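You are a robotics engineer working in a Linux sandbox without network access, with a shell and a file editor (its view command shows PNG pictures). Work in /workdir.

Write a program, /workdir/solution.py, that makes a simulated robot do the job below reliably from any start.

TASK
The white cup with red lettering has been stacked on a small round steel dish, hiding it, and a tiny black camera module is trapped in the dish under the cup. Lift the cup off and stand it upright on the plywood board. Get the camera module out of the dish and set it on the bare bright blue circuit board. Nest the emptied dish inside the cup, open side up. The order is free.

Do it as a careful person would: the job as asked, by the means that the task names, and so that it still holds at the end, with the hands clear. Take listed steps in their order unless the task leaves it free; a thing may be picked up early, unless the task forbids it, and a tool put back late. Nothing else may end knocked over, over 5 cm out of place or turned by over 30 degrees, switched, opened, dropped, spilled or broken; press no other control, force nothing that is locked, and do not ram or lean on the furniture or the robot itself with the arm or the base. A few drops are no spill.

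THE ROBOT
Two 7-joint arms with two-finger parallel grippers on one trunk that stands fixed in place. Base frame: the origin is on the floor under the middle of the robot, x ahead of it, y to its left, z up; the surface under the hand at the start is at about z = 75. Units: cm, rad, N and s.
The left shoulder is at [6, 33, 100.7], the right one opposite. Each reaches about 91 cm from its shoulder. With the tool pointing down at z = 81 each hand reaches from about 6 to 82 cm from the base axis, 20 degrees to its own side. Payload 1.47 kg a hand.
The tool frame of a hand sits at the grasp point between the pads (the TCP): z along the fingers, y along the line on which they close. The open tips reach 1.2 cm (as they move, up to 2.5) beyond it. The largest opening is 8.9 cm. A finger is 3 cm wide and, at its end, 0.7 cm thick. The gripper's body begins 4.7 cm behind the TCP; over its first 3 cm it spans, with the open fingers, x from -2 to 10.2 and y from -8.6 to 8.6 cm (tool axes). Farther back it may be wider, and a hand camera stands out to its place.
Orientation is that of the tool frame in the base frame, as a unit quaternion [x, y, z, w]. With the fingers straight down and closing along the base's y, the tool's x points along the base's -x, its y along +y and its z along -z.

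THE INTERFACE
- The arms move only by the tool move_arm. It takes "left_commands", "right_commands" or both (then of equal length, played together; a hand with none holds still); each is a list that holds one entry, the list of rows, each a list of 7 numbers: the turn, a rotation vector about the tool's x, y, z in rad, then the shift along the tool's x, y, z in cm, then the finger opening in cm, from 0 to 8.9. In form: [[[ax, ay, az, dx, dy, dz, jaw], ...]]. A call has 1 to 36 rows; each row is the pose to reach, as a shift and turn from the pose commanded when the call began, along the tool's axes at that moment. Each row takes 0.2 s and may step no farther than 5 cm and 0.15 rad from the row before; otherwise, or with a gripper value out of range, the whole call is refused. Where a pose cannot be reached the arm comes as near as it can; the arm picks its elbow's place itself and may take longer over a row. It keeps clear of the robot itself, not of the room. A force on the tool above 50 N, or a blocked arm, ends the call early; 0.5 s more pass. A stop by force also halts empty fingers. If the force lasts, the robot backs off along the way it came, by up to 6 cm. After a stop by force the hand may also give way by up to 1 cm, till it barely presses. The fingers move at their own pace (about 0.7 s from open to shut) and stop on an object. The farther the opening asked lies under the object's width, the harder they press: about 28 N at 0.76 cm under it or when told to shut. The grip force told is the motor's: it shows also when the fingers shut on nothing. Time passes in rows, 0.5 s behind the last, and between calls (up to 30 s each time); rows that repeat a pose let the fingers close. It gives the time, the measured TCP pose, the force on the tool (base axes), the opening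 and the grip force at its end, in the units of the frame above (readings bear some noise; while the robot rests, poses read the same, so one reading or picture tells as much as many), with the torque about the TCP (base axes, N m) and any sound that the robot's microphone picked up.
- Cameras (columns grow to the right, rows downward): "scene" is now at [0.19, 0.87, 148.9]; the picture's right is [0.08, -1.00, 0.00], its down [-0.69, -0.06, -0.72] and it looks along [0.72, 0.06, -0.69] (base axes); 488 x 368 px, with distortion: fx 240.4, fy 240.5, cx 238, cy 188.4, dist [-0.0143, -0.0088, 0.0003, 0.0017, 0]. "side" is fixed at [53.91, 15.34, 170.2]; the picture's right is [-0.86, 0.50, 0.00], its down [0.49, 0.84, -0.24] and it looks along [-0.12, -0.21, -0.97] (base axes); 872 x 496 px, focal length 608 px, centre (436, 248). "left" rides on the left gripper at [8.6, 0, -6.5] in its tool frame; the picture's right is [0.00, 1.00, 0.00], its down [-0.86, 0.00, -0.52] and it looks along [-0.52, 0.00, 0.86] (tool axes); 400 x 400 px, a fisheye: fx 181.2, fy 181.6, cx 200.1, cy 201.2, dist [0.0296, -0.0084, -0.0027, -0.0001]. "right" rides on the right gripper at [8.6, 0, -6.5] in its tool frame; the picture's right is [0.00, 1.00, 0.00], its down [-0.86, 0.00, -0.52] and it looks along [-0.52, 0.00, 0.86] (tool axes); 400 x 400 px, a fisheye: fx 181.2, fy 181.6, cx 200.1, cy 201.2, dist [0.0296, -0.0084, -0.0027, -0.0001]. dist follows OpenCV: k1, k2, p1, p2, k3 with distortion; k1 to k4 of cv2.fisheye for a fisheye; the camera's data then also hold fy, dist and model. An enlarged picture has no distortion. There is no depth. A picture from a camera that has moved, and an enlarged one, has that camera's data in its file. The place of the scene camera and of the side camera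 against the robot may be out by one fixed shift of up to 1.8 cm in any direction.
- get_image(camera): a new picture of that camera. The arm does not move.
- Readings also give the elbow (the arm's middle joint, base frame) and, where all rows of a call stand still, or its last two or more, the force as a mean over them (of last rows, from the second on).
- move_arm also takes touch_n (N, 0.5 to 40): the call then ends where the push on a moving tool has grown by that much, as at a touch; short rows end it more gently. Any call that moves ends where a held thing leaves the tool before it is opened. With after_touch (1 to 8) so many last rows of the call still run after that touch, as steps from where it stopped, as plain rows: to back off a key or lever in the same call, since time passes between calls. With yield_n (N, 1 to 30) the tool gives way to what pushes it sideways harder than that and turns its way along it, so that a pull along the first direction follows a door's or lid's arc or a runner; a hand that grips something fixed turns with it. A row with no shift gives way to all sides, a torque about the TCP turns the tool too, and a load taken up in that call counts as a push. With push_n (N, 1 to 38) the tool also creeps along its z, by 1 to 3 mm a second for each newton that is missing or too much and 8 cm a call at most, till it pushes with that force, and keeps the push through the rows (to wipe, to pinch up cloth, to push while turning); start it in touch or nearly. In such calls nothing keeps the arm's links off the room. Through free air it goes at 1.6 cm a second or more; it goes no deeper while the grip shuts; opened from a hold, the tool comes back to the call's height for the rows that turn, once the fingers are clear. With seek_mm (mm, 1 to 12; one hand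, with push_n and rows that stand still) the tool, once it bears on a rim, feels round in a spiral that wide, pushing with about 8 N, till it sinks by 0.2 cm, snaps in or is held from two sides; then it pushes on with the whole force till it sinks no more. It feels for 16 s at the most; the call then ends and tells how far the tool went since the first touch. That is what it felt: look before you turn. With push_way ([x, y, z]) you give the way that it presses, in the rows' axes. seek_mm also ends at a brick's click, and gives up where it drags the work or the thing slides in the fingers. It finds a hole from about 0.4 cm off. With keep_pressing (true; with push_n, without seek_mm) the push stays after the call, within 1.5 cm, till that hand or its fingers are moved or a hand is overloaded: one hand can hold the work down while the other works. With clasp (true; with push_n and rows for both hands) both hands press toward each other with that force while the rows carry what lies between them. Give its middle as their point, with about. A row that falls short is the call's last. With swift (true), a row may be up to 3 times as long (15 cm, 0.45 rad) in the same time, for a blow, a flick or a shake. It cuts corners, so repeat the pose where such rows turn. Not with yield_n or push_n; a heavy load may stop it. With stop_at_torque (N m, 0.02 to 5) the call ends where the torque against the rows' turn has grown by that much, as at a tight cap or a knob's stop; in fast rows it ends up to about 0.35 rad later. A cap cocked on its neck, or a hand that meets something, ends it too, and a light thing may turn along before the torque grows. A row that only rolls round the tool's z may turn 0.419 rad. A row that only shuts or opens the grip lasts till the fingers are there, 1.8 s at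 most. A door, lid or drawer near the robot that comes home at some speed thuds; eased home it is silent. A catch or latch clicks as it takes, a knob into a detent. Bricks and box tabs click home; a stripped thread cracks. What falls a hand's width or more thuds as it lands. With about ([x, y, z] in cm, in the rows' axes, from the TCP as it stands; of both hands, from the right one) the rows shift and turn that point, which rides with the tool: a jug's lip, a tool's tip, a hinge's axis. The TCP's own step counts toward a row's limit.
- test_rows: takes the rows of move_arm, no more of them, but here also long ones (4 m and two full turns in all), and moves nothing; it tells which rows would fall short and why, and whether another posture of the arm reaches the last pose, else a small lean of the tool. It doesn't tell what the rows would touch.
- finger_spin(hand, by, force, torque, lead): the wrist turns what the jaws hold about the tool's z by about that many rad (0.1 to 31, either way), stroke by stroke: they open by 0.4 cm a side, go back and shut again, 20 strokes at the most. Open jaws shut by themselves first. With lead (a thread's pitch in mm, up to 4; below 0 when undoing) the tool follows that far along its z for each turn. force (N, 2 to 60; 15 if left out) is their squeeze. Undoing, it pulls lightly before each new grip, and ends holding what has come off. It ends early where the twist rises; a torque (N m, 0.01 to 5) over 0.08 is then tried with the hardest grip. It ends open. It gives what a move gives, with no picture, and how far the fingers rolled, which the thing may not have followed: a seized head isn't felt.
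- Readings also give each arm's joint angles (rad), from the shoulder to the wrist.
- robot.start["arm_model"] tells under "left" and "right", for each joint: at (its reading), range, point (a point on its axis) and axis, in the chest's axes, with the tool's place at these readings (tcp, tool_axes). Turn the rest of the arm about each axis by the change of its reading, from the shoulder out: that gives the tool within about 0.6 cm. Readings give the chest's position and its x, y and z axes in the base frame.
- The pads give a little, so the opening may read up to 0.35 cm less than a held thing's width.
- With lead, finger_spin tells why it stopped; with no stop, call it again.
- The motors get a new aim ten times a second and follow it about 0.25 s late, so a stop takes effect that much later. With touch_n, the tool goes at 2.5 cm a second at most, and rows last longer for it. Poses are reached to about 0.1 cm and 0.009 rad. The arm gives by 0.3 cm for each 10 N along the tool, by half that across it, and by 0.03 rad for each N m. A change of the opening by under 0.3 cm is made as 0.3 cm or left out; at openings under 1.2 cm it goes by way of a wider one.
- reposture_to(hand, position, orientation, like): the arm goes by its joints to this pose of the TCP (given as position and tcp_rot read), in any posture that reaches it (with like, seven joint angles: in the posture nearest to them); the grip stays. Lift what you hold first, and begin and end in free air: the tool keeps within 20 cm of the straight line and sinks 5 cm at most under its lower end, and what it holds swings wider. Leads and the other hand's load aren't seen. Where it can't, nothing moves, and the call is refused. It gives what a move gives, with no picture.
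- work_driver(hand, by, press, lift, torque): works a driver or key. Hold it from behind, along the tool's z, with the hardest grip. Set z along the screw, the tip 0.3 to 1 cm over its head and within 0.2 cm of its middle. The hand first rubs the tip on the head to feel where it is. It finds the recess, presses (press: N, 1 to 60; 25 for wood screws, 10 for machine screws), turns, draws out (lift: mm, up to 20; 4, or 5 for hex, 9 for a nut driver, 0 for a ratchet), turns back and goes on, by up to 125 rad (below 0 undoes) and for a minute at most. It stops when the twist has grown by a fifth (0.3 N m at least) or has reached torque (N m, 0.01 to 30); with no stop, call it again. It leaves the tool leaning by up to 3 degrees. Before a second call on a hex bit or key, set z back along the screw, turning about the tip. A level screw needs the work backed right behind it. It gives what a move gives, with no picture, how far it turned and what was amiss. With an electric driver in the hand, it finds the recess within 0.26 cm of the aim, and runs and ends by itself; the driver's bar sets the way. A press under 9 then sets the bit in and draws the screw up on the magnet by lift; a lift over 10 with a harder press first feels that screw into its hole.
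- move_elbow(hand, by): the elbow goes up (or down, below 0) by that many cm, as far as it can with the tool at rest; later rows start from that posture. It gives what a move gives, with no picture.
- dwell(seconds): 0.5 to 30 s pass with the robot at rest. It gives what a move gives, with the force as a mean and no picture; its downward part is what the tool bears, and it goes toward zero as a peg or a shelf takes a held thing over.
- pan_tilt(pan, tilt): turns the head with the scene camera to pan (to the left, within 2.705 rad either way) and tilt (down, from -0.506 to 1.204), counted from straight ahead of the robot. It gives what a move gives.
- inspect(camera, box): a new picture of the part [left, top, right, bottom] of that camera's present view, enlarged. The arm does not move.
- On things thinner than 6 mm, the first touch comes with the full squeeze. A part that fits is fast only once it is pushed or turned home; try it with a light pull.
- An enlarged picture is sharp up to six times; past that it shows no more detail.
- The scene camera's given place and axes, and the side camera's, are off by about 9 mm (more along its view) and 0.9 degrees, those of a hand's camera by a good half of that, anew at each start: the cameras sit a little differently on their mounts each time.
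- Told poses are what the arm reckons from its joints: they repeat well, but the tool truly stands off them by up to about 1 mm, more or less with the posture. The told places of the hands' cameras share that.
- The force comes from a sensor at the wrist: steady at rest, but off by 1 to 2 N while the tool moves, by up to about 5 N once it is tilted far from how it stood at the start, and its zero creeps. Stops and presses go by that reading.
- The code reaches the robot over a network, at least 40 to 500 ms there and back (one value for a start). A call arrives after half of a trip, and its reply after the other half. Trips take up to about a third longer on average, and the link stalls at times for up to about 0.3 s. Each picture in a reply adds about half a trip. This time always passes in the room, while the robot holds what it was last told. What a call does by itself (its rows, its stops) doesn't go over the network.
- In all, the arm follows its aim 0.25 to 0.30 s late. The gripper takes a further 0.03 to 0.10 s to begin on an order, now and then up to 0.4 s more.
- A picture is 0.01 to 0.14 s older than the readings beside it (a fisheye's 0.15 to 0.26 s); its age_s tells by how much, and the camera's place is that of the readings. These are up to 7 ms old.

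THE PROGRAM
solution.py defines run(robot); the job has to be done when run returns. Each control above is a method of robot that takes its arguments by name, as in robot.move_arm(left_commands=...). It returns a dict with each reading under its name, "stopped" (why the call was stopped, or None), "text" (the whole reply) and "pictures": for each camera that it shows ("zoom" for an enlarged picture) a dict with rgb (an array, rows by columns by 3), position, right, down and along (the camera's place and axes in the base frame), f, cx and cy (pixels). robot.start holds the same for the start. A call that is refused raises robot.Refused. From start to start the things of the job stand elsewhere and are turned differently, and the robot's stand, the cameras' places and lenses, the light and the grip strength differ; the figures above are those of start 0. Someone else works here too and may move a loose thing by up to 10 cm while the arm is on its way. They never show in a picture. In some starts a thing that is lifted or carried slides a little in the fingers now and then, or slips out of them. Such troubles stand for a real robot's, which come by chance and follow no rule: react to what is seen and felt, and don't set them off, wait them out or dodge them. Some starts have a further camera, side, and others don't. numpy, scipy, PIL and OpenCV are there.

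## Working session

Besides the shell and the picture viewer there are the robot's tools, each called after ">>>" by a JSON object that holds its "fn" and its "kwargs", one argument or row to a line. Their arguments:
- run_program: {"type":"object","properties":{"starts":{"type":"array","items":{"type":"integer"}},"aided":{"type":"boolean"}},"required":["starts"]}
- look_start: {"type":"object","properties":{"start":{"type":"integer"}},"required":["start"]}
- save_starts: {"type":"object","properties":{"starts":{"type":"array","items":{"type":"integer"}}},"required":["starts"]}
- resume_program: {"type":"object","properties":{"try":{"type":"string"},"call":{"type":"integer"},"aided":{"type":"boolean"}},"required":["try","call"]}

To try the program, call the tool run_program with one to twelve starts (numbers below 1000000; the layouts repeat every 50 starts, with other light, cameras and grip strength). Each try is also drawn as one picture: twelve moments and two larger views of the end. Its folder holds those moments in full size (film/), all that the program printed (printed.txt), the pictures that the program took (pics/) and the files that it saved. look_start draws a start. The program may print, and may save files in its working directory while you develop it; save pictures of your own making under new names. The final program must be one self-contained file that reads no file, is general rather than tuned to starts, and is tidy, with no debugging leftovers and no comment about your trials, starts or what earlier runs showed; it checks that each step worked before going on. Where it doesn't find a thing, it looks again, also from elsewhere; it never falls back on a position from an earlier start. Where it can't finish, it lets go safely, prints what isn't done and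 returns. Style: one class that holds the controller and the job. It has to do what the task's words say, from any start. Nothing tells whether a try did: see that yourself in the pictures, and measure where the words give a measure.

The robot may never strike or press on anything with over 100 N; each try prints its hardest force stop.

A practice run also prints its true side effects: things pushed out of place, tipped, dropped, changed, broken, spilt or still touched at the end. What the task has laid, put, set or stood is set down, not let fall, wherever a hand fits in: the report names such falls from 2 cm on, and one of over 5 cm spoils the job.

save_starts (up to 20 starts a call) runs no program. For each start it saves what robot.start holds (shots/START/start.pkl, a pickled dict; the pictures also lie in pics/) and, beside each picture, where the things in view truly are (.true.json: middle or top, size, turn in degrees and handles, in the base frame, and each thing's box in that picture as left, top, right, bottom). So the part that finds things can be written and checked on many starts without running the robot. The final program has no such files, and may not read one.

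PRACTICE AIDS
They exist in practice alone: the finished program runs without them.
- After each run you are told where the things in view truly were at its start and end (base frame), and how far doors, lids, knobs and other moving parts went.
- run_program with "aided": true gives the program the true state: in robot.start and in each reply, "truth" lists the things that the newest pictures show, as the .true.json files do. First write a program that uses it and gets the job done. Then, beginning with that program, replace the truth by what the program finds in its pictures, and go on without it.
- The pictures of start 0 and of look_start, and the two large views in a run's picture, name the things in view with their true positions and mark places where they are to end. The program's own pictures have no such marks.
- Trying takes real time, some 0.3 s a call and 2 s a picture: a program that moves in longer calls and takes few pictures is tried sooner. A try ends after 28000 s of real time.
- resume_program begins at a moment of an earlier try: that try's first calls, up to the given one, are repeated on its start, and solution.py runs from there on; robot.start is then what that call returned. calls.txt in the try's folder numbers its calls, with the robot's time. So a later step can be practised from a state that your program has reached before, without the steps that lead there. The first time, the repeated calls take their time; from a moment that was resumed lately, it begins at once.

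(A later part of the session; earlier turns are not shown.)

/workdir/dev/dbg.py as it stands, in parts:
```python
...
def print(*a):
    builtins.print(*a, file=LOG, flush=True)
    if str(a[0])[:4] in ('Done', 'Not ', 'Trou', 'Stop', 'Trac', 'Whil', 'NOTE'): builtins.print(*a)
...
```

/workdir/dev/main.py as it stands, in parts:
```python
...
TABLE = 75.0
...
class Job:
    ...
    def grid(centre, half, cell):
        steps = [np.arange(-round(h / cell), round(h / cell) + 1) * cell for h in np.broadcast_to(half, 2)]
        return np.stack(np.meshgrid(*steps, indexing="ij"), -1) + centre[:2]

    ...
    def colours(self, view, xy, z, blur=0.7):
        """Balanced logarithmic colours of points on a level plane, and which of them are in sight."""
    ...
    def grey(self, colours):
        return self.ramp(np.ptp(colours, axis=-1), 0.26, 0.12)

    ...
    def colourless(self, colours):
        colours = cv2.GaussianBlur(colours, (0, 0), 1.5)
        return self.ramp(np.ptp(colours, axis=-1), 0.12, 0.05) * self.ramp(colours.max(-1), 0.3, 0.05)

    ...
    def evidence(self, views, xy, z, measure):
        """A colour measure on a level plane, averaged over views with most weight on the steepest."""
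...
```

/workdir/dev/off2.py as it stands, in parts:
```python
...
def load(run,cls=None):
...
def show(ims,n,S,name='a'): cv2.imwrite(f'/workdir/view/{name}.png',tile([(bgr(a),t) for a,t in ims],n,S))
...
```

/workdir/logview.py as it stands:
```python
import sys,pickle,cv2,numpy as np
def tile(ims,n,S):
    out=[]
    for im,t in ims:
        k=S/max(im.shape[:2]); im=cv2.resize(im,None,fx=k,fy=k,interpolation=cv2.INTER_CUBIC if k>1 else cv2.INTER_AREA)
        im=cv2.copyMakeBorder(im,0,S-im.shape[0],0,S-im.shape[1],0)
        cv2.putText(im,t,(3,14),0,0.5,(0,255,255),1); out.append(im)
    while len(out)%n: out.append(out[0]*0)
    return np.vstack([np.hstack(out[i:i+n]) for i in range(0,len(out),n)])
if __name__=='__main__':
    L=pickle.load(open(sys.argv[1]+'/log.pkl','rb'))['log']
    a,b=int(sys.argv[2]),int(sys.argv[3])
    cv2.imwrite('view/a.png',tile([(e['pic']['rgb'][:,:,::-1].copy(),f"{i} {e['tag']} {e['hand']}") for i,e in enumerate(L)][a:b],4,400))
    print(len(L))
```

```bash
cd /workdir && awk '/NOTE grasp side true 90 \[46.4/{p=1} p{print} /NOTE result/{if(p)exit}' runs/020_start708/log.txt | cut -c1-230 | head -90
```

```text
NOTE grasp side true 90 [46.4, -9.5, 75.6] d=0.21 tilts 0.95 0.00
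83 t=164.5 job/set_module/travel l [46.81, -8.3, 95.01] q=0.5,0.1,-2.1 F=[0.0, -0.5, 0.5] op=2.2 
84 t=166.6 job/set_module/travel/settle l [46.77, -8.29, 79.86] q=0.5,0.1,-2.4 F=[0.1, -0.5, 0.6] op=2.2 
85 t=168.5 job/set_module/lower l [46.72, -8.3, 78.49] q=0.5,0.1,-2.4 F=[0.1, -0.3, 0.7] op=2.2 
86 t=171.1 job/set_module/lower l [46.79, -8.3, 77.73] q=0.5,0.1,-2.4 F=[0.0, -0.2, 1.0] op=2.2 TOUCH
87 t=172.6 job/set_module l [46.76, -8.3, 77.81] q=0.5,0.1,-2.4 F=[-0.1, -0.1, 0.5] op=2.2 
88 t=174.1 job/set_module/grip/set_jaw l [46.77, -8.3, 77.81] q=0.5,0.1,-2.4 F=[-0.1, -0.1, 0.6] op=1.24 
      truth camera module [46.4, -9.5, 75.6] -> [46.8, -8.3, 75.4] 180 162.0
89 t=175.6 job/set_module/rise l [46.76, -8.29, 79.55] q=0.5,0.1,-2.4 F=[0.1, -0.1, 0.4] op=0.0 stopped in row 4 (left hand): the held thing left the tool; the commanded pose is now the 
Trouble: the camera module is not in the fingers.
90 t=176.9 job/let_go/release/set_jaw l [46.77, -8.3, 79.55] q=0.5,0.1,-2.4 F=[0.1, -0.2, 0.5] op=0.0 
91 t=179.0 job/let_go/rise l [46.76, -8.28, 94.99] q=0.4,0.1,-2.1 F=[-0.2, 0.0, 0.5] op=0.0 
92 t=182.7 job/set_module/locate/sight/hover/travel l [55.01, 2.95, 95.06] q=0.7,-0.2,-0.9 F=[0.1, -0.1, 0.2] op=2.2 
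   SPOT job/set_module/locate/sight blue board 0.61 [56.05 -5.3  75.3   0.16] #28
   SPOT job/set_module/locate/measure blue board 0.66 [56.05 -5.3  75.3   0.16] #29
95 t=186.0 job/set_module/locate/sight/hover/travel l [46.51, -0.98, 94.93] q=0.8,-0.1,-0.9 F=[0.3, 0.1, 0.4] op=2.2 
96 t=187.5 job/set_module/locate/sight/hover/travel/settle l [46.62, -0.95, 95.04] q=0.8,-0.1,-0.9 F=[0.3, 0.0, 0.4] op=2.2 
   SPOT job/set_module/locate/sight camera module 0.74 [46.77 -8.08 75.9   3.04] #30
   SPOT job/set_module/locate/measure camera module 0.81 [46.77 -8.1  75.9   1.2 ] #31
   MAP 1.2 s
NOTE grasp back true 180 [46.8, -8.3, 75.4] d=0.20 tilts 0.00 0.00
99 t=194.0 job/set_module/travel l [46.8, -8.11, 95.0] q=1.0,-0.3,0.4 F=[0.2, 0.0, 0.1] op=2.2 
100 t=196.1 job/set_module/travel/settle l [46.85, -8.1, 79.68] q=1.0,-0.2,0.3 F=[0.1, 0.0, 0.5] op=2.2 
101 t=198.0 job/set_module/lower l [46.79, -8.12, 78.32] q=1.0,-0.2,0.3 F=[0.2, -0.2, 0.4] op=2.2 
102 t=200.7 job/set_module/lower l [46.78, -8.08, 77.56] q=1.0,-0.2,0.3 F=[0.2, -0.1, 0.5] op=2.2 TOUCH
103 t=202.2 job/set_module l [46.79, -8.1, 77.65] q=1.0,-0.2,0.3 F=[0.1, -0.1, 0.3] op=2.2 
104 t=203.7 job/set_module/grip/set_jaw l [46.79, -8.1, 77.65] q=1.0,-0.2,0.3 F=[0.1, -0.2, 0.2] op=1.2 
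      truth camera module [46.9, -8.2, 75.4] -> [46.9, -8.2, 77.2] 180 160.0
105 t=205.3 job/set_module/rise l [46.76, -8.07, 79.46] q=1.0,-0.2,0.3 F=[0.2, -0.1, 0.1] op=1.2 
106 t=206.9 job/set_module/carry/carry l [46.76, -8.07, 79.96] q=1.0,-0.2,0.3 F=[0.2, 0.0, 0.1] op=1.2 
      truth camera module [46.8, -8.2, 77.7] -> [58.3, -7.8, 75.5] 8 4.0
107 t=209.4 job/set_module/carry/carry l [56.45, -5.26, 79.94] q=0.7,-0.0,-0.5 F=[0.1, -0.1, -0.1] op=0.0 stopped in row 9 (left hand): the held thing left the tool; the commanded pose is now the 
Trouble: the camera module is not in the fingers.
108 t=210.7 job/let_go/release/set_jaw l [56.47, -5.27, 79.93] q=0.7,-0.0,-0.5 F=[0.2, 0.2, 0.2] op=0.0 
109 t=212.8 job/let_go/rise l [56.46, -5.29, 95.09] q=0.7,-0.0,-0.5 F=[0.3, -0.2, 0.1] op=0.0 
110 t=214.6 job/check_module/locate/sight/hover/travel l [54.98, 2.96, 94.91] q=0.6,-0.0,-0.9 F=[0.3, 0.0, 0.3] op=0.0 
   SPOT job/check_module/locate/sight blue board 0.59 [56.05 -5.3  75.3   0.16] #32
   SPOT job/check_module/locate/measure blue board 0.64 [56.05 -5.24 75.3   0.16] #33
   SPOT job/check_module/measure camera module 0.98 [58.28 -7.52 75.9   0.16] #34
114 t=220.6 job/set_module/take_hand_for/take/park/travel l [34.08, 42.07, 112.09] q=0.2,-0.3,-0.6 F=[0.2, -0.3, 0.2] op=0.0 
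115 t=222.1 job/set_module/take_hand_for/take/park/travel/settle l [34.02, 41.94, 111.99] q=0.2,-0.3,-0.6 F=[0.2, -0.2, 0.1] op=0.0 
116 t=225.4 job/set_module/locate/sight/hover/travel r [53.69, -13.58, 95.0] q=-0.1,0.5,-0.8 F=[0.2, 0.0, 0.1] op=2.2 
   SPOT job/set_module/locate/sight blue board 0.58 [56.05 -5.24 75.3   0.16] #35
   SPOT job/set_module/locate/measure blue board 0.61 [56.27 -5.3  75.3   0.16] #36
119 t=228.3 job/set_module/locate/sight/hover/travel r [55.51, -15.9, 94.96] q=-0.1,0.5,-0.8 F=[0.1, -0.1, 0.2] op=2.2 
   SPOT job/set_module/locate/sight camera module 0.93 [58.5  -7.69 75.9   0.16] #37
   SPOT job/set_module/locate/measure camera module 0.96 [58.45 -7.69 75.9   0.16] #38
   MAP 1.2 s
NOTE grasp lens true 8 [58.3, -7.8, 75.5] d=0.19 tilts 0.00 0.00
122 t=234.7 job/set_module/travel r [58.48, -7.69, 95.03] q=0.2,0.3,0.4 F=[0.2, -0.2, 0.4] op=2.2 
123 t=236.8 job/set_module/travel/settle r [58.52, -7.61, 79.94] q=0.2,0.3,0.5 F=[0.4, -0.1, 0.3] op=2.2 
124 t=238.2 job/set_module/travel/settle r [58.45, -7.71, 80.07] q=0.2,0.3,0.5 F=[0.1, 0.1, 0.2] op=2.2 
125 t=240.1 job/set_module/lower r [58.47, -7.68, 78.56] q=0.2,0.3,0.5 F=[0.0, -0.1, 0.5] op=2.2 
126 t=242.6 job/set_module/lower r [58.5, -7.69, 77.96] q=0.2,0.3,0.5 F=[0.2, -0.1, 0.7] op=2.2 TOUCH
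127 t=244.1 job/set_module r [58.5, -7.68, 78.07] q=0.2,0.3,0.5 F=[0.4, -0.1, 0.2] op=2.2 
128 t=245.8 job/set_module/grip/set_jaw r [58.58, -7.6, 78.28] q=0.2,0.3,0.5 F=[0.4, -0.1, 4.3] op=0.0 
      truth camera module [58.6, -8.3, 75.4] -> [58.8, -8.9, 75.4] 0 42.0
129 t=247.2 job/set_module/grip/set_jaw r [58.55, -7.59, 78.3] q=0.2,0.3,0.5 F=[0.2, 0.3, 4.7] op=2.2 
Trouble: the fingers missed the camera module.
130 t=249.5 job/let_go/rise r [58.45, -7.66, 94.74] q=0.1,0.4,0.4 F=[0.0, -0.2, 0.4] op=2.2 
131 t=252.8 job/check_module/locate/sight/hover/travel r [53.99, -13.69, 94.97] q=-0.1,0.5,-0.8 F=[0.2, -0.1, 0.1] op=2.2 
   SPOT job/check_module/locate/sight blue board 0.59 [55.97 -5.3  75.3   0.1 ] #39
   SPOT job/check_module/locate/measure blue board 0.64 [56.2  -5.35 75.3   0.16] #40
   SPOT job/check_module/measure camera module 0.31 [58.34 -8.3  75.9   0.73] #41
135 t=256.6 job/check_module/locate/sight/hover/travel r [55.63, -16.02, 95.03] q=-0.1,0.5,-0.8 F=[0.1, 0.0, 0.3] op=2.2 
   SPOT job/check_module/locate/sight camera module 0.88 [58.83 -8.9  75.9   0.79] #42
   SPOT job/check_module/locate/measure camera module 0.90 [58.83 -8.84 75.9   0.73] #43
138 t=259.8 job/set_module/locate/sight/hover/travel r [53.8, -13.68, 94.97] q=-0.1,0.5,-0.8 F=[0.1, 0.0, 0.5] op=2.2 
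   SPOT job/set_module/locate/sight blue board 0.59 [56.04 -5.35 75.3   0.16] #44
   SPOT job/set_module/locate/measure blue board 0.64 [56.21 -5.35 75.3   0.16] #45
141 t=262.7 job/set_module/locate/sight/hover/travel r [55.9, -17.13, 95.03] q=-0.1,0.5,-0.8 F=[0.2, 0.0, 0.3] op=2.2 
   SPOT job/set_module/locate/sight camera module 0.88 [58.83 -8.84 75.9   0.79] #46
   SPOT job/set_module/locate/measure camera module 0.90 [58.86 -8.87 75.9   0.73] #47
   MAP 1.2 s
NOTE grasp lens true 0 [58.7, -8.9, 75.4] d=0.16 tilts 0.00 0.00
144 t=269.0 job/set_module/travel r [58.82, -8.82, 94.95] q=-0.1,0.6,-1.7 F=[0.3, -0.3, 0.4] op=2.2 
145 t=270.8 job/set_module/travel/raise_elbow r [58.78, -8.87, 94.95] q=0.4,0.0,-1.9 F=[0.3, -0.1, 0.4] op=2.2 
146 t=272.9 job/set_module/travel/settle r [58.87, -8.86, 79.68] q=0.4,0.1,-1.8 F=[0.2, -0.2, 0.3] op=2.2 
147 t=274.8 job/set_module/lower r [58.9, -8.83, 78.31] q=0.4,0.1,-1.8 F=[0.2, -0.1, 0.4] op=2.2 
148 t=277.0 job/set_module/lower r [58.83, -8.84, 77.79] q=0.4,0.1,-1.8 F=[0.2, -0.2, 0.9] op=2.2 TOUCH
149 t=278.5 job/set_module r [58.82, -8.85, 77.92] q=0.4,0.1,-1.8 F=[0.2, 0.0, 0.3] op=2.2 
150 t=280.1 job/set_module/grip/set_jaw r [58.82, -8.85, 77.92] q=0.4,0.1,-1.8 F=[0.2, -0.1, 0.5] op=1.2 
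      truth camera module [58.7, -8.9, 75.4] -> [58.8, -8.9, 77.1] 1 42.0
151 t=281.8 job/set_module/rise r [58.87, -8.89, 79.65] q=0.4,0.1,-1.8 F=[0.1, 0.0, 0.2] op=1.2 
      truth camera module [58.8, -8.9, 77.1] -> [58.8, -9.0, 77.7] 1 42.0
152 t=283.4 job/set_module/carry/carry r [58.86, -8.9, 80.22] q=0.4,0.1,-1.8 F=[0.1, -0.3, 0.2] op=1.2 
      truth camera module [58.8, -9.0, 77.7] -> [56.6, -5.3, 77.7] 1 -46.0
153 t=287.3 job/set_module/carry/carry r [56.64, -5.22, 80.25] q=0.7,-0.2,-0.3 F=[0.3, -0.2, 0.4] op=1.2 
   SPOT job/set_module/approaches/still_there blue board 0.40 [56.21 -5.35 75.3   0.16] #48
      truth camera module [56.6, -5.3, 77.7] -> [56.7, -5.4, 76.1] 1 -46.0
```

```bash
cd /workdir && awk '/NOTE grasp back true 169/{p=1} p{print} /Trouble: stopped/{if(p)exit}' runs/020_start826/log.txt | cut -c1-200 | head -90
```

```text
NOTE grasp back true 169 [51.1, -5.2, 75.4] d=0.08 tilts 1.05 -0.45
82 t=158.7 job/set_module/travel r [52.08, -6.23, 95.0] q=-0.1,0.4,-2.2 F=[0.9, -0.3, -0.6] op=2.2 
83 t=160.7 job/set_module/travel/settle r [51.84, -6.21, 79.99] q=-0.1,0.3,-2.4 F=[1.0, -0.3, -0.7] op=2.2 
84 t=162.2 job/set_module/travel/settle r [52.0, -6.21, 80.06] q=-0.1,0.3,-2.4 F=[0.9, -0.4, -0.6] op=2.2 
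85 t=164.0 job/set_module/lower r [52.02, -6.23, 78.69] q=-0.0,0.3,-2.4 F=[0.9, -0.3, -0.5] op=2.2 
86 t=167.0 job/set_module/lower r [52.05, -6.19, 77.7] q=-0.0,0.3,-2.4 F=[1.0, -0.2, 0.1] op=2.2 TOUCH
87 t=168.4 job/set_module r [52.03, -6.22, 77.79] q=-0.0,0.3,-2.4 F=[0.9, -0.4, -0.5] op=2.2 
88 t=170.4 job/set_module/grip/set_jaw r [52.03, -6.21, 77.79] q=-0.0,0.3,-2.4 F=[1.0, -0.3, -0.6] op=1.24 
      truth camera module [51.1, -5.2, 75.5] -> [51.0, -5.2, 77.3] 174 -49.0
89 t=172.1 job/set_module/rise r [51.95, -6.26, 79.57] q=-0.1,0.3,-2.4 F=[0.9, -0.3, -0.8] op=1.24 
      truth camera module [51.0, -5.2, 77.3] -> [51.0, -5.2, 78.5] 174 -49.0
90 t=174.0 job/set_module/carry/carry r [51.95, -6.23, 80.8] q=-0.1,0.3,-2.4 F=[0.9, -0.3, -0.8] op=1.24 
      truth camera module [51.0, -5.2, 78.5] -> [55.3, -4.5, 79.1] 90 -78.0
91 t=179.6 job/set_module/carry/carry r [57.46, -4.32, 80.78] q=0.5,-0.2,0.0 F=[0.5, 0.0, -0.1] op=1.2 
      truth camera module [55.3, -4.5, 79.1] -> [55.8, -4.0, 79.1] 90 1.0
92 t=181.5 job/set_module/carry/carry r [58.03, -3.98, 80.81] q=0.5,-0.2,0.3 F=[0.3, 0.2, 0.0] op=1.2 
   SPOT job/set_module/approaches/still_there blue board 0.39 [55.71 -4.07 75.3   0.1 ] #28
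      truth camera module [55.8, -4.0, 79.1] -> [55.9, -4.1, 77.3] 89 2.0
94 t=184.2 job/set_module/lower r [58.07, -4.06, 78.97] q=0.5,-0.2,0.3 F=[0.4, 0.1, 0.0] op=1.2 
      truth camera module [55.9, -4.1, 77.3] -> [55.9, -4.1, 76.4] 90 1.0
95 t=187.0 job/set_module/lower r [58.14, -4.04, 78.03] q=0.5,-0.2,0.3 F=[0.6, 0.2, 0.5] op=1.2 TOUCH
      truth camera module [55.9, -4.1, 76.4] -> [55.9, -4.1, 75.7] 90 -56.0
96 t=188.4 job/set_module/release/set_jaw r [58.14, -4.04, 78.04] q=0.5,-0.2,0.3 F=[0.4, 0.1, 0.3] op=2.2 
97 t=190.5 job/set_module r [58.03, -4.06, 80.52] q=0.5,-0.2,0.3 F=[0.4, 0.1, -0.2] op=2.2 
98 t=193.0 job/set_module/rise r [57.95, -4.12, 94.92] q=0.4,0.1,0.5 F=[0.3, 0.1, -0.1] op=2.2 
99 t=197.2 job/check_module/locate/sight/hover/travel r [53.66, -12.23, 95.15] q=0.0,0.4,-0.8 F=[0.2, 0.1, -0.1] op=2.2 
100 t=198.7 job/check_module/locate/sight/hover/travel/settle r [53.44, -12.4, 94.99] q=0.0,0.4,-0.9 F=[0.0, 0.1, 0.0] op=2.2 
   SPOT job/check_module/locate/sight blue board 0.58 [55.71 -4.22 75.3   0.1 ] #29
   SPOT job/check_module/locate/measure blue board 0.63 [55.71 -4.22 75.3   0.1 ] #30
   SPOT job/check_module/measure camera module 0.66 [55.98 -4.18 75.9   3.14] #31
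   SPOT job/set_module/locate/sight blue board 0.58 [55.56 -4.22 75.3   0.1 ] #32
   SPOT job/set_module/locate/measure blue board 0.63 [55.67 -4.22 75.3   0.1 ] #33
   SPOT job/set_module/locate/sight camera module 0.08 [55.87 -4.18 75.9   5.5 ] #34
107 t=204.7 job/set_module/locate/sight/hover/travel r [62.12, -12.33, 95.04] q=0.1,0.3,-0.8 F=[0.1, 0.1, -0.2] op=2.2 
   SPOT job/set_module/locate/sight camera module 0.37 [ 70.26 -10.23  75.9    3.19] #35
109 t=207.3 job/set_module/locate/measure/hover/travel r [66.46, -18.01, 94.93] q=0.0,0.3,-0.8 F=[0.1, -0.1, -0.3] op=2.2 
   SPOT job/set_module/locate/measure camera module 0.32 [ 72.76 -12.19  75.9    4.66] #36
111 t=210.3 job/set_module/locate/sight/hover/travel r [57.28, -3.99, 95.04] q=0.2,0.4,-0.8 F=[0.1, 0.0, -0.2] op=2.2 
   SPOT job/set_module/locate/sight camera module 0.07 [52.27  7.9  75.9   5.86] #37
113 t=213.0 job/set_module/locate/sight/hover/travel r [47.7, -7.51, 94.96] q=0.1,0.5,-0.9 F=[0.1, 0.0, -0.3] op=2.2 
   SPOT job/set_module/locate/sight camera module 0.03 [54.69  4.96 75.9   0.79] #38
115 t=215.7 job/set_module/locate/sight/hover/travel r [46.18, -17.6, 95.0] q=0.0,0.3,-1.0 F=[0.1, 0.2, -0.3] op=2.2 
116 t=217.2 job/set_module/locate/sight/hover/travel/settle r [46.26, -17.81, 94.99] q=0.0,0.3,-1.0 F=[0.1, 0.2, -0.3] op=2.2 
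   SPOT job/set_module/locate/sight camera module 0.00 [ 42.1  -16.07  75.9    3.14] #39
118 t=219.9 job/set_module/locate/sight/hover/travel r [55.26, -20.49, 94.97] q=-0.0,0.3,-0.9 F=[-0.1, 0.0, -0.4] op=2.2 
   SPOT job/set_module/locate/sight camera module 0.00 [ 52.16 -19.34  75.9    3.14] #40
120 t=223.0 job/set_module/locate/sight/hover/travel r [69.73, -12.1, 94.97] q=0.2,0.3,-0.8 F=[0.1, 0.1, 0.0] op=2.2 
   SPOT job/set_module/locate/sight camera module 0.59 [ 79.25 -10.23  75.9    0.  ] #41
122 t=227.2 job/set_module/locate/measure/hover/travel r [72.8, -12.19, 94.94] q=0.2,0.1,0.0 F=[0.0, 0.0, -0.3] op=2.2 
   SPOT job/set_module/locate/measure camera module 0.64 [ 76.48 -12.6   75.9    3.14] #42
   MAP 1.3 s
NOTE grasp side true 90 [55.9, -4.1, 75.7] d=22.27 tilts 0.95 0.00
124 t=232.3 job/set_module/travel r [75.38, -12.58, 95.08] q=0.9,-0.7,1.1 F=[0.2, 0.1, -0.8] op=2.2 
125 t=234.6 job/set_module/travel/raise_elbow r [75.39, -12.58, 95.09] q=1.0,-0.7,0.1 F=[0.3, 0.0, -0.6] op=2.2 
126 t=237.0 job/set_module/travel/settle r [75.82, -12.63, 85.96] q=0.8,-0.5,0.2 F=[-3.7, -2.2, 2.8] op=2.0 stopped in row 6 (right hand): the force on the tool passed its limit at 55 N (the reading
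Trouble: stopped in row 6 (right hand): the force on the tool passed its limit at 55 N (the readings are from after the stop); the commanded pose is now the measured one.
```

```bash
cd /workdir && cat > t16.py <<'E'
import sys; sys.path.insert(0,'dev')
from off2 import *
s,V=load('020_start826'); ims=[]
for i,c,half in ((31,[55.9,-4.1],3),(34,[55.9,-4.1],3),(41,[79.25,-10.2],4),(42,[76.5,-12.6],4)):
    v=V[i]; s.things=v['things']; xy=s.grid(np.array(c),half,0.04)
    col,seen=s.colours(v,xy,75.9)
    before = s.evidence(s.surveyed, xy, TABLE + 0.3, lambda c: s.grey(1.3 * c) * (c.max(-1) < 0.4))
    ims+=[(np.exp(col)*170,str(i)),(255*s.colourless(col),'cl'),(np.ptp(cv2.GaussianBlur(col,(0,0),1.5),axis=-1)*800,'ptp'),(255*before,'before')]
    print(v['rgb'].shape,v['f'],cv2.GaussianBlur(col,(0,0),3)[len(col)//2,len(col)//2])
show(ims,4,280)
E
python t16.py
```

```text
(400, 400, 3) 772.1 [-0.74 -0.73 -0.72]
(400, 400, 3) 425.1 [-0.68 -0.66 -0.65]
(400, 400, 3) 411.1 [ 0.02  0.02 -0.01]
(400, 400, 3) 961.1 [-0.17 -0.15 -0.17]
```

View /workdir/view/a.png

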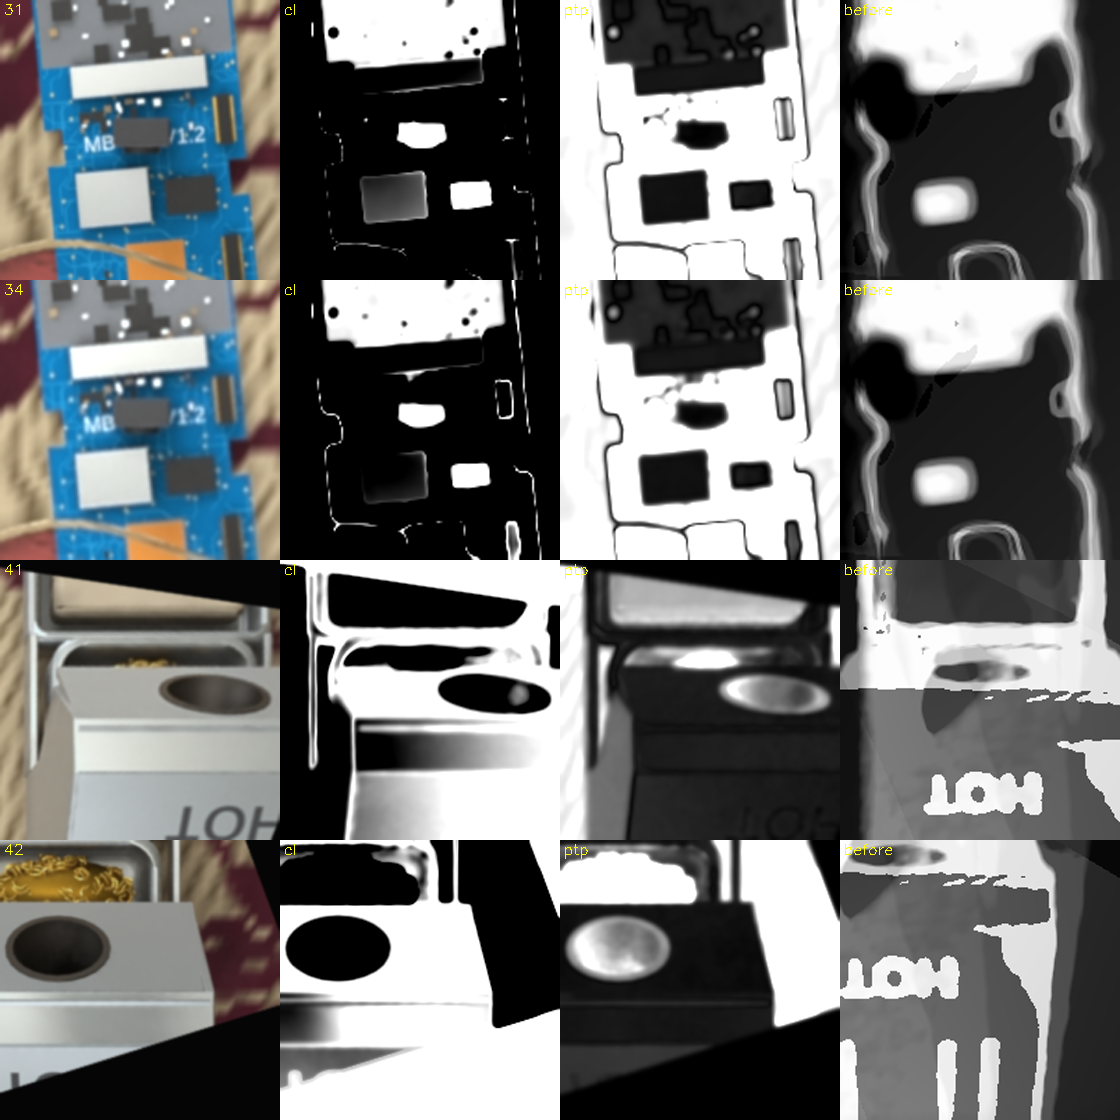

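```bash
cd /workdir && cat > t17.py <<'E'
import sys; sys.path.insert(0,'dev')
from off2 import *
ims=[]
for r in sys.argv[1:]:
    d=pickle.load(open('runs/'+r+'/log.pkl','rb')); s,V=load(r)
    m=d['maps'][min(1,len(d['maps'])-1)].astype(float)-75
    plan=np.dstack([s.evidence(s.surveyed,s.area,75,lambda c:np.exp(c[...,k])) for k in range(3)])*150
    plan[m>3]=plan[m>3]*0.5+[120,0,120]
    ims.append((plan,r))
show(ims,3,420)
E
python t17.py 020_start826 020_start813 020_start809 016_start704 016_start733 016_start739
```

```text
(no output)
```

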